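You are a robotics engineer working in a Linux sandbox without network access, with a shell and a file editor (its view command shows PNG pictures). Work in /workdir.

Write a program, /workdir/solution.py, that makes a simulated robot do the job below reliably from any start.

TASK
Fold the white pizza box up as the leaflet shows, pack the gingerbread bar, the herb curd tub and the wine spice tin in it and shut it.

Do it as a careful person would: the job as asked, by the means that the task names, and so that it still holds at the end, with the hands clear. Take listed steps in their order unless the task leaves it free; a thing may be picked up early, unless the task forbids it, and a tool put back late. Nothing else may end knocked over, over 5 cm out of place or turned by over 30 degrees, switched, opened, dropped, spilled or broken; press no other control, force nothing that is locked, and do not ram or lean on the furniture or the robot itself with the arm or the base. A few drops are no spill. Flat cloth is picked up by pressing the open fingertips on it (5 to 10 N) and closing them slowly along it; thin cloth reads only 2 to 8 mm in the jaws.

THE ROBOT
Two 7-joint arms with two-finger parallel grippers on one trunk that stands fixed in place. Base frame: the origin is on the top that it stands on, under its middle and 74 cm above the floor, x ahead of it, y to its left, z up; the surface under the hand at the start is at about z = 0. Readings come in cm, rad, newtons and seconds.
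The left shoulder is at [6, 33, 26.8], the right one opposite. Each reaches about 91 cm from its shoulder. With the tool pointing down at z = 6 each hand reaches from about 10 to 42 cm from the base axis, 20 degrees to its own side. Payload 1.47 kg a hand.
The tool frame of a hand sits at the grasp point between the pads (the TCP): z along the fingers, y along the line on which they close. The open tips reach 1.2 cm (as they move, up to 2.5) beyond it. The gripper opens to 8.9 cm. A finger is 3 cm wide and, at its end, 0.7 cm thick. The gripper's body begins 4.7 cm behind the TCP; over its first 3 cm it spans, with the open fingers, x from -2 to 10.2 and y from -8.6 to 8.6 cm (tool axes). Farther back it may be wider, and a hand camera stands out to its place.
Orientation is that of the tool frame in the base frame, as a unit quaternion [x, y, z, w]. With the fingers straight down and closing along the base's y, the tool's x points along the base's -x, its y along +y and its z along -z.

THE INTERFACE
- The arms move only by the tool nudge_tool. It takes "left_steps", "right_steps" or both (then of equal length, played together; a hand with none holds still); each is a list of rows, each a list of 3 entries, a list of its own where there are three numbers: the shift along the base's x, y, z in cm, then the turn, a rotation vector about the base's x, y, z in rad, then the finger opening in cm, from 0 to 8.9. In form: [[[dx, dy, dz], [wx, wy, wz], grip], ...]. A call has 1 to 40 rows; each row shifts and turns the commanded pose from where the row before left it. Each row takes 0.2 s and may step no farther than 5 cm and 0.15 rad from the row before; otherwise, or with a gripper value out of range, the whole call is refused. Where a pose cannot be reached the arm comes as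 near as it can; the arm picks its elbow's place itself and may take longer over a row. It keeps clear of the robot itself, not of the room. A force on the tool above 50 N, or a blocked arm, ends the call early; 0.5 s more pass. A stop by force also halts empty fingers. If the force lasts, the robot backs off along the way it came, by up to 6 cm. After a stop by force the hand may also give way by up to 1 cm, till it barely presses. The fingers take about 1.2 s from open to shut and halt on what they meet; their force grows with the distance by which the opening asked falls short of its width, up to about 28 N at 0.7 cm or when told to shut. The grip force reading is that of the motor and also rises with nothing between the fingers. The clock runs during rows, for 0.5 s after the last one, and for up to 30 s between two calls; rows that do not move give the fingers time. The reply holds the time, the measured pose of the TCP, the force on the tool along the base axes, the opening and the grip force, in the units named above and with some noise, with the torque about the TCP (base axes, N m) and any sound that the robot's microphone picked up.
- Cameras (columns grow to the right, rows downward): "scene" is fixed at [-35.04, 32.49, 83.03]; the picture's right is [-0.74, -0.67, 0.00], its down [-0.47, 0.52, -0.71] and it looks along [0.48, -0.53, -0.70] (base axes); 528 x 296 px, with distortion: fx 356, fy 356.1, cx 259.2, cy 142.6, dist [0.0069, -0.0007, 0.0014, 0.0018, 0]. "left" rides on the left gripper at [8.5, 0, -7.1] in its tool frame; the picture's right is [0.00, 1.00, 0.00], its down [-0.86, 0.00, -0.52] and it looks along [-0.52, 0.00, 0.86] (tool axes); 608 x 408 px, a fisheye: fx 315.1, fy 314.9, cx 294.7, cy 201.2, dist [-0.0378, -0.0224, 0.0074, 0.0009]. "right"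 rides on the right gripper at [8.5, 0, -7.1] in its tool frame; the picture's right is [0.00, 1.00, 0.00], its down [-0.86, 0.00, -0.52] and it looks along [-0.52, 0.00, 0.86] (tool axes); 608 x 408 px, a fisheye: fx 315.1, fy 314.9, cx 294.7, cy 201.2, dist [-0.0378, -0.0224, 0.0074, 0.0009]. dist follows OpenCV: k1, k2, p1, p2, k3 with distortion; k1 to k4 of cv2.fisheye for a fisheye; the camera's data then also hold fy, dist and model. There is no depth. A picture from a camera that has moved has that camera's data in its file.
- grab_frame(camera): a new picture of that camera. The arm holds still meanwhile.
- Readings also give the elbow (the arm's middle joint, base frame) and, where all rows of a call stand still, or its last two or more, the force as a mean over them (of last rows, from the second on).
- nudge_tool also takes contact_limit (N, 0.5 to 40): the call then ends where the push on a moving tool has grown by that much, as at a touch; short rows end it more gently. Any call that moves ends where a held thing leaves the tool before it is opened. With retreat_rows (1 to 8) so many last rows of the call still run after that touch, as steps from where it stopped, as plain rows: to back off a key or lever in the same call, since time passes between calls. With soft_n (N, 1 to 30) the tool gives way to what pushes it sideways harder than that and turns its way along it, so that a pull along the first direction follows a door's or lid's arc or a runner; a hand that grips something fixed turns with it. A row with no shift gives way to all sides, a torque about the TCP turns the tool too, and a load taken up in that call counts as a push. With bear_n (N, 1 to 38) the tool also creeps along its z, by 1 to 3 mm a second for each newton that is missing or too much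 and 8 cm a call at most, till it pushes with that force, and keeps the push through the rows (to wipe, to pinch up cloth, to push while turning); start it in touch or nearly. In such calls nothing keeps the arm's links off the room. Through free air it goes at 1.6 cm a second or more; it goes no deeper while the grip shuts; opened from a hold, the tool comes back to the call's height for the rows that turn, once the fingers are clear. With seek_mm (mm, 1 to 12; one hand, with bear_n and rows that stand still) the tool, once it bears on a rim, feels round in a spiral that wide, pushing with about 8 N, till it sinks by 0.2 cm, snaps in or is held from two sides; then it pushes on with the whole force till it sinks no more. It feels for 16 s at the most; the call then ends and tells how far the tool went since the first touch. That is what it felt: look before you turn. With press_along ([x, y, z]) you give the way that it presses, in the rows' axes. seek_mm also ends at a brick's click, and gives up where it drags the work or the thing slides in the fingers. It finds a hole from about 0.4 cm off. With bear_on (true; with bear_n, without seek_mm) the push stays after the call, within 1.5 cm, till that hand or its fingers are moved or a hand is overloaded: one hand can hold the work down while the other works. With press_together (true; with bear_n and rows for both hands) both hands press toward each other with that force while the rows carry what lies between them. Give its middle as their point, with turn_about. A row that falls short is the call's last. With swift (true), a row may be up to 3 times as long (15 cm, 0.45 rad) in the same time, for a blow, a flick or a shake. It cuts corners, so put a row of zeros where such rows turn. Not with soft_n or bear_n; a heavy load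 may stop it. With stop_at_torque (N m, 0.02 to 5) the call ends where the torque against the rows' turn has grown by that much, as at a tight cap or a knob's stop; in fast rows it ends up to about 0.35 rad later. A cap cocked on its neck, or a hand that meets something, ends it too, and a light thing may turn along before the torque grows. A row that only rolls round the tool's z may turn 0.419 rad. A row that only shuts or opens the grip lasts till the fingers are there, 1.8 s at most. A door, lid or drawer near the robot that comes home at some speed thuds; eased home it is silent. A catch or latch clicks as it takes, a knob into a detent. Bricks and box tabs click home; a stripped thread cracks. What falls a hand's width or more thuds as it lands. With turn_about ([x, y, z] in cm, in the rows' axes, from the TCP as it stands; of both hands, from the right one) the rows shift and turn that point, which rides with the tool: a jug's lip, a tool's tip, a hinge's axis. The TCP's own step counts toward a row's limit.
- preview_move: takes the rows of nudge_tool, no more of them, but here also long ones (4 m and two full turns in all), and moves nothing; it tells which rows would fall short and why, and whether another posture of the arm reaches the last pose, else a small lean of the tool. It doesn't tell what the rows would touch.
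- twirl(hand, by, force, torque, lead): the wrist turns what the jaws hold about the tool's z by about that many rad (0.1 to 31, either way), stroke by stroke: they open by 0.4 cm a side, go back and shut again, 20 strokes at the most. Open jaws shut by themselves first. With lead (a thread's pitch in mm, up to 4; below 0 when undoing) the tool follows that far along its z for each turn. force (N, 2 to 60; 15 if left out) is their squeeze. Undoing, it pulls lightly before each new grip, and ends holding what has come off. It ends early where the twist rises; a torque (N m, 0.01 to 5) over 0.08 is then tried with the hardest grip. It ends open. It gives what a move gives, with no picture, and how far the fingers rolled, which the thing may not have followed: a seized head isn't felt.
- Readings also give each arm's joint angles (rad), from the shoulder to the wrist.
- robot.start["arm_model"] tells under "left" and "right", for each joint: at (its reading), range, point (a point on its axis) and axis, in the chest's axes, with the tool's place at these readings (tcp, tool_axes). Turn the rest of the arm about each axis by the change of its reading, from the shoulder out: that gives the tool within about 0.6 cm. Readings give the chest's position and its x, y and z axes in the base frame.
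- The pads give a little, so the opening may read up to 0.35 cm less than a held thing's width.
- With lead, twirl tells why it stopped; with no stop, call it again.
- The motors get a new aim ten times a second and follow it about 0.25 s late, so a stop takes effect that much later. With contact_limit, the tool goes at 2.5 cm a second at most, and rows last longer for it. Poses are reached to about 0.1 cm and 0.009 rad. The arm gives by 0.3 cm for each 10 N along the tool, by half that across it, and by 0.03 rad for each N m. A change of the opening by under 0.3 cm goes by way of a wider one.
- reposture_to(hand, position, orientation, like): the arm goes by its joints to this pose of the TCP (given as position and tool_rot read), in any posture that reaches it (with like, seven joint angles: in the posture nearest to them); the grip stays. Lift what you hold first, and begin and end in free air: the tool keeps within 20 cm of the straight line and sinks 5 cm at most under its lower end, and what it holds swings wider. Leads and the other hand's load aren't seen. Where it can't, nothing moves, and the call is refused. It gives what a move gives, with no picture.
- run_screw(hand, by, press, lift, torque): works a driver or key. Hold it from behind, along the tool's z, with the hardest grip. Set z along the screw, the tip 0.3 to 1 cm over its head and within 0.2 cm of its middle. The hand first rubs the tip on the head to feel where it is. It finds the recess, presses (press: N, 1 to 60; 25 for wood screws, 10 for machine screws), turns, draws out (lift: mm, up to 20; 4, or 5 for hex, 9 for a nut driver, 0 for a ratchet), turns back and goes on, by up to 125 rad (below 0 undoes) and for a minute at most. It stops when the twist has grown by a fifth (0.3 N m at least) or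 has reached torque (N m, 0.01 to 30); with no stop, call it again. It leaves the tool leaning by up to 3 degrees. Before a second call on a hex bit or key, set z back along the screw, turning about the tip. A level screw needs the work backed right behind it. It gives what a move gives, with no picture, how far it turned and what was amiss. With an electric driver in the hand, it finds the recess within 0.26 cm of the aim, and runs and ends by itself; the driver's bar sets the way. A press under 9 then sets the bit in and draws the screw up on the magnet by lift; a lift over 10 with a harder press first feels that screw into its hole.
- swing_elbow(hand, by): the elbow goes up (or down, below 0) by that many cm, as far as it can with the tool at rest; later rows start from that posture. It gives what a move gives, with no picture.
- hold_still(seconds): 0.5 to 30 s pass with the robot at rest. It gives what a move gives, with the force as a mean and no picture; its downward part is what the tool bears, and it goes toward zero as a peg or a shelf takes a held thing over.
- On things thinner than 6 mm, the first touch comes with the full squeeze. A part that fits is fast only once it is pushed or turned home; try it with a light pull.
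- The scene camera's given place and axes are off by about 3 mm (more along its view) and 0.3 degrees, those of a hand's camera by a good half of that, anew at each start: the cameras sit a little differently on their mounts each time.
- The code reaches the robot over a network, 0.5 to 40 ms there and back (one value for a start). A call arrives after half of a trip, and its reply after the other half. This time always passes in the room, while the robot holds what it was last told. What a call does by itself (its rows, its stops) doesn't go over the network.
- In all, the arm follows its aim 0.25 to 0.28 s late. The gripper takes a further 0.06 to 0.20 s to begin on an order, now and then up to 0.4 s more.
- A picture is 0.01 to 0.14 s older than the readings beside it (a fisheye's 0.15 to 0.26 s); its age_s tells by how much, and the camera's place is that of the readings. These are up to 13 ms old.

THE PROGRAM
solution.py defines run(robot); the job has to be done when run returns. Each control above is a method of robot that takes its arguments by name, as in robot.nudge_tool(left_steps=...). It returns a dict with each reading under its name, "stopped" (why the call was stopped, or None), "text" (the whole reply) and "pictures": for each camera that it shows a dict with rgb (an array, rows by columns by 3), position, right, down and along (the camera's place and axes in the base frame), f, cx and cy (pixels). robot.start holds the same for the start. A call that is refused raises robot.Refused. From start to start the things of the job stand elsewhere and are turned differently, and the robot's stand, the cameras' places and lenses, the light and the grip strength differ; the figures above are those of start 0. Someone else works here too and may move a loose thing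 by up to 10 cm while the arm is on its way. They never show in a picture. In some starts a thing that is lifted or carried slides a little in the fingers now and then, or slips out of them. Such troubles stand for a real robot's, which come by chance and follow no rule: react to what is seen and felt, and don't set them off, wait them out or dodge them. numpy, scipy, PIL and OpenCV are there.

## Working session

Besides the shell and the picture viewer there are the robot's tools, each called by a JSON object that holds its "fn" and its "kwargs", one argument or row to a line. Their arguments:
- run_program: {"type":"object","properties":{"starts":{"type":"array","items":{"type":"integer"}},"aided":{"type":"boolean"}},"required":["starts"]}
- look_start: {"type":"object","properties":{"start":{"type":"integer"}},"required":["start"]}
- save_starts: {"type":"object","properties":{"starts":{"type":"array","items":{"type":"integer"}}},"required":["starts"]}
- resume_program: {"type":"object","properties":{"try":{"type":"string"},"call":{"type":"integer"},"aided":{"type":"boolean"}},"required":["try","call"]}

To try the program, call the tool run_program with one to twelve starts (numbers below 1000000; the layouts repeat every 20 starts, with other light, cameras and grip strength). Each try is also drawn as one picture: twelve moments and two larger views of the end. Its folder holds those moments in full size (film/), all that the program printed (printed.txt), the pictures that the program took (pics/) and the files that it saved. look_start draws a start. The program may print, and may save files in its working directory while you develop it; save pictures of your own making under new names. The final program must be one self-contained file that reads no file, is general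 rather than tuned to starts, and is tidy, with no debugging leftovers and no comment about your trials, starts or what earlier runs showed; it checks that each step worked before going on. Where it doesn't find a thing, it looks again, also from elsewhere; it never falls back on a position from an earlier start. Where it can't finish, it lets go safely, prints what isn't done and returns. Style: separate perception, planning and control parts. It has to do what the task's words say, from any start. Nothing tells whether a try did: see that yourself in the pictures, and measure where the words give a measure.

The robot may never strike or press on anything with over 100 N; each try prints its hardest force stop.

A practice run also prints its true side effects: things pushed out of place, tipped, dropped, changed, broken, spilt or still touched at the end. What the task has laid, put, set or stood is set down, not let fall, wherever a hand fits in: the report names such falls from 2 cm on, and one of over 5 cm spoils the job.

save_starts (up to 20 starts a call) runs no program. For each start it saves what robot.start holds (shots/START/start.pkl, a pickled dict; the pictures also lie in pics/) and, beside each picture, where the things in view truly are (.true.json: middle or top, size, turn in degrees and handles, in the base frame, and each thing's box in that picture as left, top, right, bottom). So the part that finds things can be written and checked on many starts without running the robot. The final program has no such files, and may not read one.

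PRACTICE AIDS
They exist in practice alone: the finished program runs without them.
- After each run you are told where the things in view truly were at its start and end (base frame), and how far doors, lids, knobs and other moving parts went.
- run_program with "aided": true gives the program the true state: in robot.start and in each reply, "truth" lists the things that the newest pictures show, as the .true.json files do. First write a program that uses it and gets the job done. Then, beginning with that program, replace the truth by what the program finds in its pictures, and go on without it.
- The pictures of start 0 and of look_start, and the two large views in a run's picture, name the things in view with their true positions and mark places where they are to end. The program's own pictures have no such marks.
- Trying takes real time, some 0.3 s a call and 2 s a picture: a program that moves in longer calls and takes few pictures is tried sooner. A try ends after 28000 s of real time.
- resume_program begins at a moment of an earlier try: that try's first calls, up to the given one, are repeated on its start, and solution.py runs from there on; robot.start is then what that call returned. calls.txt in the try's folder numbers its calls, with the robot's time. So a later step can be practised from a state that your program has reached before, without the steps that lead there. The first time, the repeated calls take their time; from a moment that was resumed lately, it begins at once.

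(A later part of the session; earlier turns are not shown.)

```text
truly, parts that move: white pizza box lid flap turns from 90 (shut) to 0 (open) degrees: 0 at the start, -9.8 to 129.1 on the way, 91 at the end; white pizza box left side turns from 90 (shut) to 0 (open) degrees: 0 at the start, 0 to 161.2 on the way, 89.6 at the end; white pizza box left front ear turns from 90 (shut) to 0 (open) degrees: -0 at the start, -78.8 to 166.4 on the way, 89.6 at the end; white pizza box left lid wing turns from 90 (shut) to 0 (open) degrees: 0 at the start, 0 to 123.3 on the way, 87.7 at the end; white pizza box left back ear turns from 90 (shut) to 0 (open) degrees: 0 at the start, -78.9 to 163.7 on the way, 89.8 at the end; white pizza box lid turns from 90 (shut) to 0 (open) degrees: 0 at the start, -1.5 to 89.2 on the way, 89.2 at the end; white pizza box inner wall turns from 90 (shut) to 0 (open) degrees: 0 at the start, 0 to 108.6 on the way, 96.5 at the end; white pizza box wall top turns from 90 (shut) to 0 (open) degrees: -0 at the start, -0 to 96.9 on the way, 82.6 at the end
Could not raise the back wall and the lid, as stopped in row 3 (left hand): the force on the tool passed its limit at 50 N (the readings are from after the stop); the commanded pose is now the measured one.

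start 200: the program ran to its end; ended at 1289 s after 746 calls; force stops 0; side effects: none; picture: runs/078_start200/film.png
truly, at the start (base frame, cm): white pizza box middle [21.6, -17.9, 0.2], turned -179.0 degrees; gingerbread bar middle [10.4, -58.5, 1.0], turned 171.0 degrees; white pizza box inside top [21.6, -18.1, 0.3], turned -179.0 degrees; herb curd tub middle [17.3, 21.0, 1.3], turned 82.0 degrees; wine spice tin middle [40.4, 10.4, 1.1], turned -72.0 degrees; leaflet middle [48.0, -22.9, 13.3], turned -86.0 degrees; white pizza box left lid wing middle [31.6, -39.7, 0.2], turned to 0.0 degrees (shut 90.0, open 0.0); white pizza box left back ear middle [32.4, -28.7, 0.2], turned to 0.0 degrees (shut 90.0, open 0.0); white pizza box left front ear middle [31.9, -6.5, 0.2], turned to -0.0 degrees (shut 90.0, open 0.0); white pizza box lid middle [22.1, -39.6, 0.2], turned to 0.0 degrees (shut 90.0, open 0.0); white pizza box lid flap middle [22.3, -49.7, 0.2], turned to 0.0 degrees (shut 90.0, open 0.0); white pizza box back wall middle [21.8, -29.0, 0.2], turned to -0.0 degrees (shut 90.0, open 0.0); white pizza box left side middle [32.2, -17.7, 0.2], turned to 0.0 degrees (shut 90.0, open 0.0); white pizza box inner wall middle [21.2, -1.4, 0.2], turned to 0.0 degrees (shut 90.0, open 0.0); white pizza box wall top middle [21.3, -4.1, 0.2], turned to -0.0 degrees (shut 90.0, open 0.0); white pizza box front wall middle [21.3, -6.9, 0.2], turned to -0.0 degrees (shut 90.0, open 0.0)
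truly, at the end (base frame, cm): white pizza box wall top middle [26.3, 10.9, 5.0], turned to 81.2 degrees (shut 90.0, open 0.0); white pizza box lid flap middle [26.3, 10.2, 3.3], turned to 90.0 degrees (shut 90.0, open 0.0); white pizza box front wall middle [26.3, 11.2, 2.6], turned to 89.5 degrees (shut 90.0, open 0.0); white pizza box inner wall middle [26.3, 10.5, 2.7], turned to 97.9 degrees (shut 90.0, open 0.0); white pizza box lid middle [26.6, 2.0, 5.1], turned to 89.9 degrees (shut 90.0, open 0.0); white pizza box back wall middle [26.8, -6.1, 2.6], turned to 89.2 degrees (shut 90.0, open 0.0); white pizza box left side middle [34.7, 2.8, 2.6], turned to 89.0 degrees (shut 90.0, open 0.0); white pizza box right side middle [18.4, 2.3, 2.6], turned to 89.6 degrees (shut 90.0, open 0.0); leaflet middle [48.0, -22.9, 13.3], turned -86.0 degrees
truly, parts that move: white pizza box left lid wing turns from 90 (shut) to 0 (open) degrees: 0 at the start, 0 to 124.7 on the way, 87.4 at the end; white pizza box left back ear turns from 90 (shut) to 0 (open) degrees: 0 at the start, -78.8 to 159.8 on the way, 89.4 at the end; white pizza box left front ear turns from 90 (shut) to 0 (open) degrees: -0 at the start, -78.9 to 160.5 on the way, 89.7 at the end; white pizza box lid turns from 90 (shut) to 0 (open) degrees: 0 at the start, -1.5 to 89.9 on the way, 89.9 at the end; white pizza box lid flap turns from 90 (shut) to 0 (open) degrees: 0 at the start, -9.8 to 125.2 on the way, 90 at the end; white pizza box back wall turns from 90 (shut) to 0 (open) degrees: -0 at the start, -2.7 to 90.5 on the way, 89.2 at the end; white pizza box left side turns from 90 (shut) to 0 (open) degrees: 0 at the start, 0 to 161.1 on the way, 89 at the end; white pizza box inner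 wall turns from 90 (shut) to 0 (open) degrees: 0 at the start, 0 to 108 on the way, 97.9 at the end

start 201: the program ran to its end; ended at 1160 s after 665 calls; force stops 0; side effects: none; picture: runs/078_start201/film.png
truly, at the start (base frame, cm): white pizza box middle [16.6, -8.4, 0.2], turned -174.0 degrees; gingerbread bar middle [33.4, -47.8, 1.0], turned 51.0 degrees; white pizza box inside top [16.7, -8.6, 0.3], turned -174.0 degrees; herb curd tub middle [19.0, 18.1, 1.3], turned 158.0 degrees; wine spice tin middle [33.4, 19.9, 1.1], turned -19.0 degrees; white pizza box left lid wing middle [28.4, -29.2, 0.2], turned to 0.0 degrees (shut 90.0, open 0.0); leaflet middle [49.8, -11.4, 13.3], turned -93.0 degrees; white pizza box left back ear middle [28.3, -18.2, 0.2], turned to 0.0 degrees (shut 90.0, open 0.0); white pizza box lid flap middle [19.9, -39.9, 0.2], turned to 0.0 degrees (shut 90.0, open 0.0); white pizza box left front ear middle [26.0, 3.9, 0.2], turned to -0.0 degrees (shut 90.0, open 0.0); white pizza box lid middle [18.9, -29.9, 0.2], turned to 0.0 degrees (shut 90.0, open 0.0); white pizza box left side middle [27.1, -7.3, 0.2], turned to 0.0 degrees (shut 90.0, open 0.0); white pizza box back wall middle [17.8, -19.4, 0.2], turned to -0.0 degrees (shut 90.0, open 0.0); white pizza box wall top middle [15.2, 5.4, 0.2], turned to -0.0 degrees (shut 90.0, open 0.0); white pizza box front wall middle [15.5, 2.6, 0.2], turned to -0.0 degrees (shut 90.0, open 0.0); white pizza box inner wall middle [14.9, 8.0, 0.2], turned to 0.0 degrees (shut 90.0, open 0.0)
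truly, at the end (base frame, cm): white pizza box wall top middle [28.8, 10.0, 5.0], turned to 81.7 degrees (shut 90.0, open 0.0); white pizza box lid flap middle [28.7, 9.3, 3.3], turned to 89.4 degrees (shut 90.0, open 0.0); white pizza box front wall middle [28.9, 10.3, 2.6], turned to 89.5 degrees (shut 90.0, open 0.0); white pizza box inner wall middle [28.8, 9.7, 2.7], turned to 97.4 degrees (shut 90.0, open 0.0); white pizza box lid middle [26.9, 1.3, 5.1], turned to 90.4 degrees (shut 90.0, open 0.0); white pizza box back wall middle [25.2, -6.6, 2.6], turned to 88.7 degrees (shut 90.0, open 0.0); leaflet middle [49.8, -11.4, 13.3], turned -93.0 degrees; white pizza box right lid wing middle [19.4, 3.3, 3.2], turned to 87.7 degrees (shut 90.0, open 0.0); white pizza box right side middle [19.1, 3.6, 2.6], turned to 89.6 degrees (shut 90.0, open 0.0); white pizza box left side middle [35.0, 0.1, 2.6], turned to 89.8 degrees (shut 90.0, open 0.0)
truly, parts that move: white pizza box left lid wing turns from 90 (shut) to 0 (open) degrees: 0 at the start, 0 to 123.8 on the way, 87.8 at the end; white pizza box left back ear turns from 90 (shut) to 0 (open) degrees: 0 at the start, -78.8 to 160 on the way, 89.5 at the end; white pizza box lid flap turns from 90 (shut) to 0 (open) degrees: 0 at the start, -9.8 to 130.8 on the way, 89.4 at the end; white pizza box left front ear turns from 90 (shut) to 0 (open) degrees: -0 at the start, -78.9 to 162.2 on the way, 89.6 at the end; white pizza box lid turns from 90 (shut) to 0 (open) degrees: 0 at the start, -2.9 to 90.4 on the way, 90.4 at the end; white pizza box left side turns from 90 (shut) to 0 (open) degrees: 0 at the start, 0 to 161.3 on the way, 89.8 at the end; white pizza box back wall turns from 90 (shut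) to 0 (open) degrees: -0 at the start, -3.8 to 90.5 on the way, 88.7 at the end; white pizza box wall top turns from 90 (shut) to 0 (open) degrees: -0 at the start, -0 to 97.1 on the way, 81.7 at the end

start 203: the program ran to its end; ended at 890 s after 463 calls; force stops 1, the hardest at 50 N; side effects: none; picture: runs/078_start203/film.png
truly, at the start (base frame, cm): white pizza box middle [15.5, 2.5, 0.2], turned 175.0 degrees; gingerbread bar middle [37.1, -32.1, 1.0], turned 88.0 degrees; white pizza box inside top [15.4, 2.3, 0.3], turned 175.0 degrees; herb curd tub middle [19.5, 32.9, 1.3], turned 161.0 degrees; wine spice tin middle [31.3, 21.9, 1.1], turned -53.0 degrees; leaflet middle [49.0, 5.0, 13.3], turned -87.0 degrees; white pizza box left back ear middle [25.0, -9.3, 0.2], turned to 0.0 degrees (shut 90.0, open 0.0); white pizza box left side middle [26.0, 1.6, 0.2], turned to 0.0 degrees (shut 90.0, open 0.0); white pizza box left lid wing middle [23.2, -20.1, 0.2], turned to 0.0 degrees (shut 90.0, open 0.0); white pizza box left front ear middle [26.9, 12.8, 0.2], turned to -0.0 degrees (shut 90.0, open 0.0); white pizza box back wall middle [14.5, -8.5, 0.2], turned to -0.0 degrees (shut 90.0, open 0.0); white pizza box inner wall middle [16.8, 19.0, 0.2], turned to 0.0 degrees (shut 90.0, open 0.0); white pizza box lid middle [13.7, -19.0, 0.2], turned to 0.0 degrees (shut 90.0, open 0.0); white pizza box wall top middle [16.6, 16.3, 0.2], turned to -0.0 degrees (shut 90.0, open 0.0); white pizza box front wall middle [16.4, 13.6, 0.2], turned to -0.0 degrees (shut 90.0, open 0.0)
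truly, at the end (base frame, cm): white pizza box middle [26.3, -13.5, 0.2], turned 167.0 degrees; gingerbread bar middle [37.1, -32.1, 1.0], turned 88.0 degrees; white pizza box inside top [26.3, -13.6, 0.3], turned 167.0 degrees; herb curd tub middle [19.5, 32.9, 1.3], turned 161.0 degrees; wine spice tin middle [31.3, 21.9, 1.1], turned -53.0 degrees; white pizza box inner wall middle [28.4, -4.4, 6.2], turned to 57.4 degrees (shut 90.0, open 0.0); white pizza box right front ear middle [21.2, -3.7, 3.8], turned to 89.1 degrees (shut 90.0, open 0.0); white pizza box right side middle [17.0, -11.3, 2.1], turned to 53.8 degrees (shut 90.0, open 0.0); white pizza box front wall middle [28.6, -3.7, 2.2], turned to 57.4 degrees (shut 90.0, open 0.0); white pizza box right back ear middle [17.2, -20.2, 3.7], turned to 83.5 degrees (shut 90.0, open 0.0); white pizza box left lid wing middle [30.7, -37.0, 0.2], turned to 0.0 degrees (shut 90.0, open 0.0); white pizza box left back ear middle [31.6, -23.6, 3.7], turned to 82.6 degrees (shut 90.0, open 0.0); white pizza box left front ear middle [35.2, -6.9, 3.8], turned to 89.2 degrees (shut 90.0, open 0.0); white pizza box lid middle [21.5, -34.5, 0.2], turned to -0.0 degrees (shut 90.0, open 0.0); white pizza box lid flap middle [19.2, -44.4, 0.2], turned to 0.0 degrees (shut 90.0, open 0.0); white pizza box back wall middle [23.9, -24.3, 0.2], turned to 0.0 degrees (shut 90.0, open 0.0)
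truly, parts that move: white pizza box left back ear turns from 90 (shut) to 0 (open) degrees: 0 at the start, -78.9 to 163 on the way, 82.6 at the end; white pizza box left side turns from 90 (shut) to 0 (open) degrees: 0 at the start, 0 to 161.2 on the way, 53.6 at the end; white pizza box left lid wing turns from 90 (shut) to 0 (open) degrees: 0 at the start, 0 to 0 on the way, 0 at the end; white pizza box left front ear turns from 90 (shut) to 0 (open) degrees: -0 at the start, -78.9 to 162.7 on the way, 89.2 at the end; white pizza box back wall turns from 90 (shut) to 0 (open) degrees: -0 at the start, -0 to 3.8 on the way, 0 at the end; white pizza box inner wall turns from 90 (shut) to 0 (open) degrees: 0 at the start, 0 to 118.4 on the way, 57.4 at the end; white pizza box lid turns from 90 (shut) to 0 (open) degrees: 0 at the start, -0.5 to 0 on the way, -0 at the end; white pizza box wall top turns from 90 (shut) to 0 (open) degrees: -0 at the start, -0 to 61.8 on the way, 30.1 at the end
Could not roll the front wall into its slots, as stopped in row 14 (left hand): the force on the tool changed by as much as was asked; the commanded pose now lies on the row's line, as far along as the tool got.
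Could not roll the front wall into its slots, as stopped in row 13 (right hand): the force on the tool passed its limit at 50 N (the readings are from after the stop); the commanded pose is now the measured one.
Could not roll the front wall into its slots, as the fingers did not close on the card.
Stopped, as rolling the front wall does not succeed. Not done: rolling the front wall, folding the back wall, folding the flap, folding the left wing, folding the right wing, packing the gingerbread bar, packing the herb curd tub, packing the wine spice tin, tucking the lid in, pressing the lid shut.

start 205: the program ran to its end; ended at 1566 s after 937 calls; force stops 0; side effects: none; picture: runs/078_start205/film.png
truly, at the start (base frame, cm): white pizza box middle [20.0, -6.4, 0.2], turned 177.0 degrees; gingerbread bar middle [27.7, -54.2, 1.0], turned -88.0 degrees; white pizza box inside top [20.0, -6.5, 0.3], turned 177.0 degrees; herb curd tub middle [-0.4, 14.7, 1.3], turned 71.0 degrees; wine spice tin middle [19.2, 34.8, 1.1], turned 53.0 degrees; leaflet middle [44.9, -22.3, 13.3], turned -83.0 degrees; white pizza box left front ear middle [31.2, 4.3, 0.2], turned to 0.0 degrees (shut 90.0, open 0.0); white pizza box left back ear middle [30.0, -17.9, 0.2], turned to 0.0 degrees (shut 90.0, open 0.0); white pizza box left lid wing middle [28.4, -28.8, 0.2], turned to 0.0 degrees (shut 90.0, open 0.0); white pizza box left side middle [30.6, -6.9, 0.2], turned to -0.0 degrees (shut 90.0, open 0.0); white pizza box inner wall middle [20.9, 10.1, 0.2], turned to 0.0 degrees (shut 90.0, open 0.0); white pizza box wall top middle [20.8, 7.4, 0.2], turned to 0.0 degrees (shut 90.0, open 0.0); white pizza box front wall middle [20.6, 4.7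, 0.2], turned to 0.0 degrees (shut 90.0, open 0.0); white pizza box back wall middle [19.4, -17.4, 0.2], turned to -0.0 degrees (shut 90.0, open 0.0); white pizza box lid middle [18.9, -27.9, 0.2], turned to -0.0 degrees (shut 90.0, open 0.0); white pizza box lid flap middle [18.3, -38.0, 0.2], turned to 0.0 degrees (shut 90.0, open 0.0)
truly, at the end (base frame, cm): white pizza box wall top middle [24.5, 17.4, 5.0], turned to 81.2 degrees (shut 90.0, open 0.0); white pizza box lid middle [33.0, 20.2, 5.0], turned to 91.3 degrees (shut 90.0, open 0.0); white pizza box left lid wing middle [30.3, 27.5, 3.2], turned to 87.8 degrees (shut 90.0, open 0.0); white pizza box right lid wing middle [35.2, 12.7, 3.2], turned to 87.8 degrees (shut 90.0, open 0.0); white pizza box right side middle [35.0, 12.2, 2.6], turned to 89.8 degrees (shut 90.0, open 0.0); white pizza box left side middle [29.9, 27.7, 2.6], turned to 89.8 degrees (shut 90.0, open 0.0); white pizza box lid flap middle [25.2, 17.6, 3.1], turned to 88.4 degrees (shut 90.0, open 0.0); white pizza box inner wall middle [24.9, 17.5, 2.7], turned to 97.9 degrees (shut 90.0, open 0.0); white pizza box front wall middle [24.2, 17.3, 2.6], turned to 89.5 degrees (shut 90.0, open 0.0); white pizza box back wall middle [40.7, 22.7, 2.6], turned to 88.2 degrees (shut 90.0, open 0.0)
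truly, parts that move: white pizza box left front ear turns from 90 (shut) to 0 (open) degrees: 0 at the start, -78.9 to 155.4 on the way, 89.6 at the end; white pizza box left back ear turns from 90 (shut) to 0 (open) degrees: 0 at the start, -78.9 to 155.8 on the way, 89.5 at the end; white pizza box left lid wing turns from 90 (shut) to 0 (open) degrees: 0 at the start, 0 to 124.9 on the way, 87.8 at the end; white pizza box left side turns from 90 (shut) to 0 (open) degrees: -0 at the start, -0 to 161.4 on the way, 89.8 at the end; white pizza box inner wall turns from 90 (shut) to 0 (open) degrees: 0 at the start, 0 to 109 on the way, 97.9 at the end; white pizza box wall top turns from 90 (shut) to 0 (open) degrees: 0 at the start, 0 to 96.9 on the way, 81.2 at the end; white pizza box front wall turns from 90 (shut) to 0 (open) degrees: 0 at the start, 0 to 89.9 on the way, 89.5 at the end; white pizza box back wall turns from 90 (shut) to 0 (open) degrees: -0 at the start, -2.7 to 90.5 on the way, 88.2 at the end
Could not lift the left side, as the wine spice tin has been moved.
Could not lift the left side, as the finger does not find the edge of the card.
Could not lift the left side, as the finger does not find the edge of the card.
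Could not pack the gingerbread bar, as the load slipped out of the fingers.
Could not pack the herb curd tub, as the load slipped out of the fingers.

start 211: the program ran to its end; ended at 1268 s after 718 calls; force stops 0; side effects: none; picture: runs/078_start211/film.png
truly, at the start (base frame, cm): white pizza box middle [18.3, -12.9, 0.2], turned 165.0 degrees; gingerbread bar middle [13.7, -58.9, 1.0], turned 37.0 degrees; white pizza box inside top [18.2, -13.1, 0.3], turned 165.0 degrees; herb curd tub middle [24.3, 19.4, 1.3], turned 50.0 degrees; wine spice tin middle [7.0, 9.4, 1.1], turned 8.0 degrees; leaflet middle [45.9, -15.6, 13.3], turned -97.0 degrees; white pizza box left front ear middle [31.4, -4.7, 0.2], turned to -0.0 degrees (shut 90.0, open 0.0); white pizza box left side middle [28.5, -15.6, 0.2], turned to 0.0 degrees (shut 90.0, open 0.0); white pizza box front wall middle [21.1, -2.2, 0.2], turned to -0.0 degrees (shut 90.0, open 0.0); white pizza box wall top middle [21.8, 0.4, 0.2], turned to -0.0 degrees (shut 90.0, open 0.0); white pizza box inner wall middle [22.5, 3.0, 0.2], turned to 0.0 degrees (shut 90.0, open 0.0); white pizza box left lid wing middle [22.0, -36.6, 0.2], turned to 0.0 degrees (shut 90.0, open 0.0); white pizza box left back ear middle [25.7, -26.3, 0.2], turned to 0.0 degrees (shut 90.0, open 0.0); white pizza box back wall middle [15.5, -23.6, 0.2], turned to -0.0 degrees (shut 90.0, open 0.0); white pizza box right front ear middle [10.9, 0.6, 0.2], turned to -0.0 degrees (shut 90.0, open 0.0); white pizza box lid flap middle [10.2, -43.6, 0.2], turned to 0.0 degrees (shut 90.0, open 0.0)
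truly, at the end (base frame, cm): white pizza box wall top middle [23.8, 11.0, 5.0], turned to 82.0 degrees (shut 90.0, open 0.0); white pizza box lid flap middle [23.9, 10.3, 3.1], turned to 91.2 degrees (shut 90.0, open 0.0); white pizza box front wall middle [23.8, 11.3, 2.6], turned to 89.5 degrees (shut 90.0, open 0.0); white pizza box inner wall middle [23.9, 10.6, 2.7], turned to 97.1 degrees (shut 90.0, open 0.0); white pizza box lid middle [24.5, 2.2, 5.0], turned to 89.0 degrees (shut 90.0, open 0.0); white pizza box back wall middle [25.0, -5.9, 2.6], turned to 90.5 degrees (shut 90.0, open 0.0); leaflet middle [45.9, -15.6, 13.3], turned -97.0 degrees; white pizza box right lid wing middle [16.7, 2.0, 3.2], turned to 87.6 degrees (shut 90.0, open 0.0); white pizza box left side middle [32.6, 3.3, 2.6], turned to 89.7 degrees (shut 90.0, open 0.0); white pizza box right side middle [16.3, 2.1, 2.6], turned to 89.1 degrees (shut 90.0, open 0.0)
truly, parts that move: white pizza box left front ear turns from 90 (shut) to 0 (open) degrees: -0 at the start, -78.8 to 166.5 on the way, 89.6 at the end; white pizza box left side turns from 90 (shut) to 0 (open) degrees: 0 at the start, 0 to 161.1 on the way, 89.7 at the end; white pizza box front wall turns from 90 (shut) to 0 (open) degrees: -0 at the start, -0 to 90.6 on the way, 89.5 at the end; white pizza box wall top turns from 90 (shut) to 0 (open) degrees: -0 at the start, -0 to 97.4 on the way, 82 at the end; white pizza box inner wall turns from 90 (shut) to 0 (open) degrees: 0 at the start, 0 to 108.9 on the way, 97.1 at the end; white pizza box left lid wing turns from 90 (shut) to 0 (open) degrees: 0 at the start, 0 to 123.7 on the way, 87.7 at the end; white pizza box left back ear turns from 90 (shut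) to 0 (open) degrees: 0 at the start, -78.8 to 159 on the way, 90 at the end; white pizza box back wall turns from 90 (shut) to 0 (open) degrees: -0 at the start, -2.7 to 90.5 on the way, 90.5 at the end

start 219: the program ran to its end; ended at 1203 s after 688 calls; force stops 0; side effects: none; picture: runs/078_start219/film.png
truly, at the start (base frame, cm): white pizza box middle [18.1, -10.5, 0.2], turned -172.0 degrees; gingerbread bar middle [17.9, -55.7, 1.0], turned -16.0 degrees; white pizza box inside top [18.1, -10.6, 0.3], turned -172.0 degrees; herb curd tub middle [15.7, 18.2, 1.3], turned -135.0 degrees; wine spice tin middle [38.1, 0.9, 1.1], turned 36.0 degrees; leaflet middle [44.3, -26.9, 13.3], turned -97.0 degrees; white pizza box left side middle [28.5, -9.0, 0.2], turned to 0.0 degrees (shut 90.0, open 0.0); white pizza box left lid wing middle [30.6, -30.9, 0.2], turned to 0.0 degrees (shut 90.0, open 0.0); white pizza box lid flap middle [22.4, -41.9, 0.2], turned to 0.0 degrees (shut 90.0, open 0.0); white pizza box left front ear middle [27.0, 2.1, 0.2], turned to -0.0 degrees (shut 90.0, open 0.0); white pizza box left back ear middle [30.0, -19.9, 0.2], turned to 0.0 degrees (shut 90.0, open 0.0); white pizza box lid middle [21.1, -31.9, 0.2], turned to 0.0 degrees (shut 90.0, open 0.0); white pizza box front wall middle [16.5, 0.5, 0.2], turned to -0.0 degrees (shut 90.0, open 0.0); white pizza box wall top middle [16.2, 3.2, 0.2], turned to -0.0 degrees (shut 90.0, open 0.0); white pizza box back wall middle [19.6, -21.4, 0.2], turned to -0.0 degrees (shut 90.0, open 0.0); white pizza box inner wall middle [15.8, 5.9, 0.2], turned to 0.0 degrees (shut 90.0, open 0.0)
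truly, at the end (base frame, cm): white pizza box right lid wing middle [32.6, 7.7, 3.2], turned to 87.6 degrees (shut 90.0, open 0.0); white pizza box left lid wing middle [32.4, 23.2, 3.2], turned to 87.8 degrees (shut 90.0, open 0.0); white pizza box lid middle [32.8, 15.5, 5.0], turned to 91.0 degrees (shut 90.0, open 0.0); white pizza box right side middle [32.3, 7.3, 2.6], turned to 89.1 degrees (shut 90.0, open 0.0); white pizza box left side middle [32.1, 23.6, 2.6], turned to 89.9 degrees (shut 90.0, open 0.0); white pizza box wall top middle [23.9, 15.4, 5.0], turned to 81.2 degrees (shut 90.0, open 0.0); white pizza box inner wall middle [24.2, 15.4, 2.7], turned to 97.9 degrees (shut 90.0, open 0.0); white pizza box back wall middle [40.9, 15.5, 2.6], turned to 88.5 degrees (shut 90.0, open 0.0); white pizza box front wall middle [23.5, 15.4, 2.6], turned to 89.5 degrees (shut 90.0, open 0.0); leaflet middle [44.3, -26.9, 13.3], turned -97.0 degrees
truly, parts that move: white pizza box left side turns from 90 (shut) to 0 (open) degrees: 0 at the start, 0 to 161 on the way, 89.9 at the end; white pizza box left lid wing turns from 90 (shut) to 0 (open) degrees: 0 at the start, 0 to 125.2 on the way, 87.8 at the end; white pizza box lid flap turns from 90 (shut) to 0 (open) degrees: 0 at the start, -10 to 134.1 on the way, 88.8 at the end; white pizza box left front ear turns from 90 (shut) to 0 (open) degrees: -0 at the start, -78.5 to 162.5 on the way, 89.6 at the end; white pizza box left back ear turns from 90 (shut) to 0 (open) degrees: 0 at the start, -78.5 to 162.7 on the way, 89.5 at the end; white pizza box lid turns from 90 (shut) to 0 (open) degrees: 0 at the start, -1.5 to 91 on the way, 91 at the end; white pizza box front wall turns from 90 (shut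) to 0 (open) degrees: -0 at the start, -0 to 90.6 on the way, 89.5 at the end; white pizza box wall top turns from 90 (shut) to 0 (open) degrees: -0 at the start, -0 to 96.9 on the way, 81.2 at the end
```

```bash
cd /workdir; grep -n "class FrontRoll" -A75 src/40_motions.py; grep -n "def roll" -A70 src/60_control.py | head -130
```

```text
136:class FrontRoll(Motion):
137-    """The narrow side of the closed fingers rolls the front wall over the ears, into its slots.
138-
139-    On the way their tips press the wall's top flat, as else one of its two creases may take all the bend.
140-    """
141-
142-    touches = [*FRONT, ear_of(-1, -1), ear_of(1, -1)]
143-
144-    def __init__(self, sx, tilt, hooked):
145-        def at(x, out, up, lean, edge, tilted=0):
146-            rotation = down(-Y, -lean * Y + tilted * X)
147-            return tip_at(vec(sx * x, -END_Y - out, up), rotation, across=edge * PAD_HALF_WIDTH)
148-
149-        self.cost = abs(tilt) / 40
150-        if hooked:
151-            self.rise = [at(4.4, out, 0.45, 8, -1, tilt) for out in (10, 5.4)]
152-            self.rise += [at(3, 4.1, 1.7, 8, -1, tilt), at(2, 3, 3.1, 10, -1)]
153-            self.rise += [at(1, *each, -1) for each in ((1.6, 4, 15), (0.3, 4.3, 20), (0, 5.2, 25), (-0.6, 6, 25))]
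154-        else:
155-            self.rise = [at(4.4, out, up, 8, -1, tilt) for out, up in (
156-                (11.85, 0.45), (9.6, 0.45), (9, 1.8), (8.3, 3.1), (6.6, 5), (4.3, 6.4))]
157-            self.rise += [at(3, 1.5, 7.2, 8, -1, tilt), at(2, -1, 7.6, 8, -1), at(1, -2.2, 7.2, 10, -1)]
158-        self.flatten = [at(1, 0.6, 5.5, 12, 1), at(1, 0.6, 4.85, 0, 1)]
159-        self.roll = [at(1, out, up, lean, 1) for out, up, lean in (
160-            (0.3, 5.4, 6), (-3.7, 5.5, 12), (-3.6, 4.6, 10), (-3.2, 3.3, 6), (-2.5, 2.3, 2), (-2.6, 1.6, 0),
161-            (-2.7, 0.8, 0), (-2.6, 0.45, 0))]
162-        self.shove = [at(1, out, 0.45, 0, 1) for out in (-1.6, -0.8, -0.2, 0.3, 0.8, 1.3)]
163-        self.leave = [at(1, -2.5, 0.8, 0, 1), at(1, -3.5, 4, 0, 1), at(1, -3.5, 7, 6, 1)]
164-        self.keys = [self.rise[0].shifted(7 * Z), self.rise[0], self.rise[-2], self.roll[1],
165-                     self.roll[2], self.roll[-1], self.on_rim(sx, 8)]
166-
167-    @staticmethod
168-    def on_rim(x, height):
169-        return tip_at(vec(x, -8.2, height), down(-Y))
170-
171-
172-def tilted(way, tilt):
173-    """A way that rides with the tray as that is tipped onto its front edge."""
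174-    return way.carried(turn_about(-8.8 * Y, X, tilt))
175-
176-
177-class SideGrip(Motion):
178-    """Pinches an upright side from above, to slide the box."""
179-
180-    def __init__(self, sx, y, camera):
181-        self.grasp = tip_at(vec(sx * SIDE_X, y, 2.2), down(camera))
182-        self.keys = [self.grasp.shifted(6 * Z).opened(3.5), self.grasp.opened(3.5)]
183-        self.touches = [side_of(sx)]
184-        self.cost = abs(y) / 20
185-
186-
187-class TrayTilt(Motion):
188-    """Pinches the front wall to tip the tray, which lifts the flap, and then holds the base."""
189-
190-    TILT = 20
191-    WIDE = 7.0
192-
193-    def __init__(self, sx, camera):
194-        fingers = -cos(10) * Z - sin(10) * sx * X
195-        self.grasp = tip_at(vec(4.5 * sx, -8.3, 1.6), pointing(fingers, camera))
196-        self.above = self.grasp.shifted(8 * Z).opened(self.WIDE)
197-        self.press = Press(0, 0, camera, 4 * Y)
198-        self.keys = [self.above.opened(3.5), self.grasp.opened(self.WIDE), tilted(self.grasp, self.TILT),
199-                     self.press.contact]
200-        self.touches = FrontRoll.touches
201-
202-
203-class FlapGrip(Motion):
204-    """Pinches the flap from its free edge, and with it sets the back wall, the lid and the flap.
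205-
206-    A stance is the three angles. The hand is skewed sideways, so that it passes the other one.
207-    """
208-
209-    touches = ["lid", "flap", wing_of(-1), wing_of(1)]
210-
211-    def __init__(self, skew, camera, capture, stances, tilt=0):
372:    def roll_front(self, worker, helper):
373-        hand, roll = worker
374-        self.hold(*helper, 32, Y)
375-        self.approach(hand, roll.rise[0])
376-        self.move({hand: roll.rise}, step=0.6)
377-        self.move({hand: roll.flatten}, step=0.3, settle=2)
378-        self.move({hand: roll.roll}, step=0.6)
379-        clicks, lift = self.hands.clicks, 0 * Z
380-        for way, most in zip(roll.shove, (26, 26, 24, 17, 17, 17)):
381-            self.move({hand: [way.shifted(lift)]}, step=0.3, settle=2)
382-            lift = lift + np.clip((self.force(hand)[2] - 4) / 40, 0, 0.15) * Z
383-            if self.force(hand)[1] > most:
384-                break
385-        self.move({hand: roll.leave + [roll.on_rim(0, 7)]}, step=1)
386-        self.move({hand: [roll.on_rim(0, 5.7), roll.on_rim(0, 4.8)]}, step=0.5, settle=2)
387-        self.move({hand: roll.keys[-1:]})
388-        self.withdraw(helper)
389-        return self.hands.clicks > clicks
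390-
391-    def lift_lid(self, worker, helper):
392-        (hand, grip), (holder, tray) = worker, helper
393-        self.pinch(holder, tray.grasp, 1.4)
394-        self.move({holder: [tilted(tray.grasp, tilt) for tilt in np.linspace(0, tray.TILT, 5)]}, settle=2)
395-        self.pinch(hand, grip.grasp, 0.6)
396-        lowering = stages((tray.TILT, 0, *grip.capture), (0, -0.6, *grip.stances[0]), 8)
397-        self.move({holder: [tilted(tray.grasp, tilt) for tilt, *_ in lowering],
398-                   hand: [tilted(grip.at(stance, slack), tilt) for tilt, slack, *stance in lowering]})
399-        self.unpinch(holder, tray.WIDE)
400-        self.move({holder: [tray.above, tray.above.opened(0), tray.press.contact.backed(7)]})
401-        self.hold(holder, tray.press, 25)
402-        self._bend(hand, grip, grip.stances, 5, -0.6)
403-        self.withdraw((holder, tray.press))
404-        return True
405-
406-    def raise_lid(self, worker, helper):
407-        """A pull keeps the lid in line with the back wall, so that it is the wall that bends."""
408-        return self.bend_lid(worker, helper, 6)
409-
410-    def bend_lid(self, worker, helper, pull=0):
411-        hand, grip = worker
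412-        self.hold(*helper, 22 + pull)
413-        self.pinch(hand, grip.grasp, 0.6)
414-        self._bend(hand, grip, [grip.capture, *grip.stances], pull, 0.0)
415-        self.withdraw(helper)
416-        return True
417-
418-    def _bend(self, hand, grip, stances, pull, slack):
419-        """Leads the pinched flap through stances, and keeps up a pull along the lid."""
420-        for start, end in zip(stances, stances[1:]):
421-            slack += np.clip(GIVE * (pull + self.force(hand) @ slope(start[0] + start[1])), -0.8, 0.5)
422-            self.move({hand: [grip.at(stance, slack) for stance in stages(start, end, 6)]}, settle=2)
423-            if self.hands.width(hand) < 0.12:
424-                raise Trouble("the flap has slipped out of the fingers")
425-        self.unpinch(hand, 4)
426-        self.move({hand: grip.keys[-1:]})
427-
428-    def fold_wing(self, worker, helper):
429-        hand, wing = worker
430-        self.hold(*helper, 15)
431-        self.pinch(hand, wing.grasp, 0.6)
432-        self.move({hand: wing.roll}, settle=2)
433-        held = self.hands.width(hand) > 0.12
434-        self.move({hand: wing.release})
435-        self.unpinch(hand, 2.5)
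436-        self.move({hand: wing.keys[-1:]})
437-        self.withdraw(helper)
438-        return held
439-
440-    def lower_lid(self, *pegs):
441-        self.move({hand: [peg.beside] for hand, peg in pegs}, step=0.5, contact_limit=10)
442-        self.move({hand: [peg.at(peg.start)] for hand, peg in pegs}, step=0.5)
```

```bash
cd /workdir; for r in 078_start217 078_start203; do echo $r; grep -n "row 14" runs/$r/calls.txt | cut -c1-200; done; head -5 runs/078_start217/calls.txt | cut -c1-300; cat dev/f.sh; ls runs/078_start217
```

```text
078_start217
078_start203
1 1.1 s nudge_tool
2 3.8 s reposture_to
3 5.6 s reposture_to
4 6.7 s hold_still
5 6.7 s grab_frame
f () 
{ 
    awk -v a=$2 -v b=$3 '/^#/{n=substr($1,2)+0} n>=a&&n<=b' runs/$1/all.txt | grep -v ' hol ' | sed 's/ stops so far.*//; s/ nud / /' | cut -c1-${4:-175}
}
calls.txt
film
film.png
pics
printed.txt
solution.py
```

```bash
cd /workdir; sed -n 1,135p src/60_control.py
```

```text
# ======================================================================================
# Control
# ======================================================================================

GIVE = 0.07  # cm that an arm yields sideways for each newton


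class Slipped(Trouble):
    """What a hand carried has left its fingers."""


class Hands:
    """Sends paths to the robot and keeps its latest readings and commanded poses."""

    ROWS_PER_CALL = 40

    def __init__(self, robot):
        self.robot = robot
        self.reading = robot.start
        self.aim = {hand: Way(self.pose(hand), self.width(hand)) for hand in HANDS}
        self.carrying = None
        self.clicks = 0

    def pose(self, hand):
        rotation = Rotation.from_quat(self.reading[hand + "_tool_rot"]).as_matrix()
        return pose(rotation, self.reading[hand + "_position"])

    def joints(self, hand):
        return np.array(self.reading[hand + "_joint angles"])

    def force(self, hand):
        return np.array(self.reading[hand + "_ft_force"])

    def width(self, hand):
        return float(np.clip(self.reading[hand + "_width"], 0, 8.9))

    def arm(self, hand):
        return Arm(self.robot.start["arm_model"][hand], np.array(self.robot.start["chest position"]))

    def rest(self):
        """Waits until no picture can be older than the last move."""
        self.reading = self.robot.hold_still(seconds=0.5)

    def picture(self, camera):
        return self.robot.grab_frame(camera=camera)["pictures"][camera]

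    def move(self, paths, step=3.0, settle=0, **options):
        """Leads one hand or both through lists of ways, in rows of at most step cm."""
        rows = self._rows(paths, step, settle)
        for _ in range(4):
            rows = self._play(rows, options)
            if not rows:
                return
        raise Trouble("a move was stopped again and again")

    def touch(self, hand, way, force):
        """Goes toward a way until the hand meets something."""
        rows = self._rows({hand: [way]}, 0.25, 0)
        for first in range(0, len(rows), self.ROWS_PER_CALL):
            self._send(rows[first:first + self.ROWS_PER_CALL], contact_limit=force)
            if self.reading["stopped"]:
                return

    def reposture(self, hand, joints, goal):
        """Takes a hand to a pose by its joints, and tells whether the robot could."""
        try:
            self.reading = self.robot.reposture_to(
                hand=hand, position=goal[:3, 3].tolist(), like=joints.tolist(),
                orientation=Rotation.from_matrix(goal[:3, :3]).as_quat().tolist())
        except self.robot.Refused:
            return False
        self._resync(HANDS if self.reading["stopped"] else [hand])
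        if self.reading["stopped"]:
            raise Trouble(self.reading["stopped"])
        return True

    def _rows(self, paths, step, settle):
        """Cuts paths into rows, each a way for each hand, with the hands in step."""
        now, rows = {hand: self.aim[hand] for hand in paths}, []
        for index in range(max(map(len, paths.values()))):
            goal = {hand: path[min(index, len(path) - 1)] for hand, path in paths.items()}
            gaps = [difference(now[hand].pose, goal[hand].pose) for hand in paths]
            count = int(max(max(length(d) / step, length(turn) / 0.12) for d, turn in gaps)) + 1
            poses = {hand: between(now[hand].pose, goal[hand].pose, count) for hand in paths}
            rows += [{hand: Way(poses[hand][k], goal[hand].grip) for hand in paths}
                     for k in range(count)]
            now = goal
        return rows + [now] * settle

    def _play(self, rows, options):
        """Plays rows, and returns those that are left after a harmless stop."""
        for first in range(0, len(rows), self.ROWS_PER_CALL):
            aims = dict(self.aim)
            self._send(rows[first:first + self.ROWS_PER_CALL], **options)
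            stop = self.reading["stopped"]
            if not stop:
                continue
            if "held thing left" not in stop:
                raise Trouble(stop)
            if self.carrying and f"{self.carrying} hand" in stop:
                raise Slipped("the load slipped out of the fingers")
            done = re.search(r"row (\d+)", self.reading["text"])
            rest = [{**aims, **row} for row in rows[first + (int(done[1]) - 1 if done else 0):]]
            return self._rows({hand: [way] for hand, way in rest[0].items()}, 0.5, 0) + rest[1:]
        return []

    def _send(self, rows, **options):
        steps = {}
        for hand in rows[0]:
            ways = [self.aim[hand]] + [row[hand] for row in rows]
            steps[hand + "_steps"] = [
                [part.tolist() for part in difference(a.pose, b.pose)] + [float(b.grip)]
                for a, b in zip(ways, ways[1:])]
        self.reading = self.robot.nudge_tool(**steps, **options)
        self.aim.update(rows[-1])
        self.clicks += self.reading["text"].count("click")
        short = "out of reach" in self.reading["text"] and not all(map(self._arrived, rows[0]))
        if self.reading["stopped"]:
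            self._resync(HANDS)
        elif short:
            self._resync(rows[0])
        if short:
            raise Trouble("an arm could not reach its pose")

    def _arrived(self, hand):
        offset, turn = difference(self.pose(hand), self.aim[hand].pose)
        return length(offset) < 0.5 and length(turn) < 0.05

    def _resync(self, hands):
        for hand in hands:
            self.aim[hand] = Way(self.pose(hand), self.aim[hand].grip)
```

```bash
cd /workdir; sed -n 225,372p src/60_control.py
```

```text
        """Frees both hands from whatever they touch, and draws them back along their fingers."""
        for hand in HANDS:
            way = Way(self.hands.pose(hand), self.hands.aim[hand].grip)
            if way.pose[2, 3] > self.HIGH:
                continue
            with suppress(Trouble):
                if self.hands.width(hand) > way.grip + 0.15:
                    way = way.opened(min(self.hands.width(hand) + 2, 8.9))
                    self.hands.move({hand: [way]}, settle=4)
                self.hands.move({hand: [way.backed(7)]}, step=1)


class Work:
    """The actions on the box. Each begins and ends with the hands hovering at their motions.

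    An action raises Trouble where it cannot go on, and tells whether the result felt right.
    """

    def __init__(self, hands, world):
        self.hands, self.world = hands, world

    def move(self, paths, step=3.0, settle=0, **options):
        frame = self.world.box.frame
        self.hands.move({hand: [way.carried(frame) for way in path] for hand, path in paths.items()},
                        step, settle, **options)

    def force(self, hand):
        return self.hands.force(hand) @ self.world.box.frame[:3, :3]

    def way(self, hand):
        return self.hands.aim[hand].carried(np.linalg.inv(self.world.box.frame))

    def approach(self, hand, way):
        self.move({hand: [way]}, step=0.5, contact_limit=10)

    def withdraw(self, *roles):
        self.move({hand: [motion.keys[0].opened(self.hands.aim[hand].grip)] for hand, motion in roles}, step=1.5)

    def hold(self, hand, press, force, brace=0 * Z):
        """Presses the card down; braced, the fingers lean against a push that is to come."""
        self.approach(hand, press.contact.shifted(0.5 * Z))
        inward = apply(np.linalg.inv(self.world.box.frame), self.hands.arm(hand).shoulder[None])[0]
        deeper = 0.3 * unit((inward - press.contact.pose[:3, 3]) * (1, 1, 0)) - Z
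        offset = force / 45 * deeper
        for _ in range(6):
            self.move({hand: [press.contact.shifted(offset)]}, step=0.15, settle=2)
            felt = self.force(hand)
            slack = (felt + 5 * brace) @ brace * (felt[2] > force / 2)
            if felt[2] > 0.87 * force and abs(slack) < 3:
                return
            offset = offset + np.clip((force - felt[2]) / 35, 0, 0.5) * deeper + 0.8 * GIVE * slack * brace
        if felt[2] < 0.7 * force:
            raise Trouble("the holding hand finds nothing to press on")

    def pinch(self, hand, way, thickest):
        self.approach(hand, way.opened(self.hands.aim[hand].grip))
        self.move({hand: [way]})
        if not 0.12 < self.hands.width(hand) < thickest:
            raise Trouble("the fingers did not close on the card")

    def unpinch(self, hand, opening):
        self.move({hand: [self.way(hand).opened(opening)]})

    def slide(self, slide):
        """Takes the box through the slide's places."""
        frames = on_table(slide.places)
        hand, grip = slide.cast[0]
        if isinstance(grip, SideGrip):
            self.pinch(hand, grip.grasp, 0.6)
            self.hands.move({hand: [grip.grasp.carried(frame) for frame in frames]}, step=1.5)
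            self.world.box = Box(slide.places[-1], self.world.box.angles)
            self.unpinch(hand, 3)
        else:
            self.move({hand: [press.contact.shifted(0.4 * Z)] for hand, press in slide.cast}, 0.5, contact_limit=10)
            self._drag(slide.cast, frames)
            self.world.box = Box(slide.places[-1], self.world.box.angles)
        self.hands.move({hand: [self.hands.aim[hand].shifted(7 * Z)] for hand, _ in slide.cast})

    def _drag(self, cast, frames):
        """The fingertips slip on the card, so each goes somewhat farther than its spot is to go."""
        paths, depths = {}, {}
        for hand, press in cast:
            ways = [press.contact.carried(frame) for frame in (frames[0], *frames[::2])]
            offsets = [way.pose[:3, 3] - ways[0].pose[:3, 3] for way in ways]
            more = 0.08 + 0.8 / max(length(offsets[-1]), 1)
            paths[hand], depths[hand] = [way.shifted(more * offset) for way, offset in zip(ways, offsets)], 0.25
        for index in range(len(ways)):
            self.hands.move({hand: [path[index].shifted(-depths[hand] * Z)] for hand, path in paths.items()},
                            0.4 if index else 0.1, settle=2)
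            for hand in paths:
                depths[hand] += np.clip((7 - self.hands.force(hand)[2]) / 45, -0.2, 0.2)

    def peel(self, worker, helper):
        hand, peel = worker
        self.hold(*helper, 2.2 * peel.push, peel.outward)
        self.move({hand: peel.lift(*self._seat(hand, peel))})
        lifted = length(self.force(hand)) > 3
        self.move({hand: peel.leave() + peel.keys[-1:]})
        self.withdraw(helper)
        return lifted

    def _seat(self, hand, peel):
        """Feels for the pose in which the pad pushes on the edge, just off the table."""
        for lower in (0, 0.06, 0.12):
            self.approach(hand, peel.at(peel.start, 0.5, peel.grip))
            for up in np.arange(0.03, -0.6, -0.07):
                self.move({hand: [peel.at(peel.start, up, peel.grip)]}, step=0.15, settle=2)
                if self.force(hand)[2] > 1.5:
                    break
            out, up = peel.reach - 0.6 * GIVE * peel.push, up + self.force(hand)[2] / 35 - lower
            for _ in range(8):
                self.move({hand: [peel.at(out, up, peel.grip)]}, step=0.3, settle=2)
                felt = self.force(hand)
                missing = peel.push - felt @ peel.outward
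                if felt[2] > 2 and missing < peel.push - 3:
                    up += (felt[2] - 0.7) / 45
                elif abs(missing) > 2:
                    out -= min(GIVE * missing, 0.6)
                else:
                    return out, up
                if out < peel.reach - GIVE * (peel.push - missing) - 1.5:
                    break
            self.move({hand: [self.way(hand).shifted(0.6 * Z), peel.at(peel.start, 1, peel.grip)]}, step=1)
        raise Trouble("the finger does not find the edge of the card")

    def fold_side(self, worker, helper):
        hand, fold = worker
        self.hold(*helper, 31, fold.outward)
        self.approach(hand, fold.rise[0])
        self.move({hand: fold.rise}, step=0.6, settle=2)
        angle = 158
        while 2 < (felt := length(self.force(hand))) < (30 if angle < 175 else 21) and angle < 200:
            angle += np.clip(0.6 * (23 - felt), 4, 7)
            self.move({hand: [fold.face(angle)]}, step=0.2, settle=2)
        self.move({hand: [fold.face(a) for a in (160, 140, 125, 110, 95, 80)] + fold.keys[-1:]}, step=1)
        self.withdraw(helper)
        return felt > 2

    def fold_ear(self, worker, helper):
        hand, ear = worker
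        self.hold(*helper, 15)
        self.approach(hand, ear.swing[0])
        self.move({hand: ear.swing}, step=1.5, settle=1)
        self.move({hand: ear.release + ear.keys[-1:]}, step=1.5)
        self.withdraw(helper)
        return True

    def roll_front(self, worker, helper):
```

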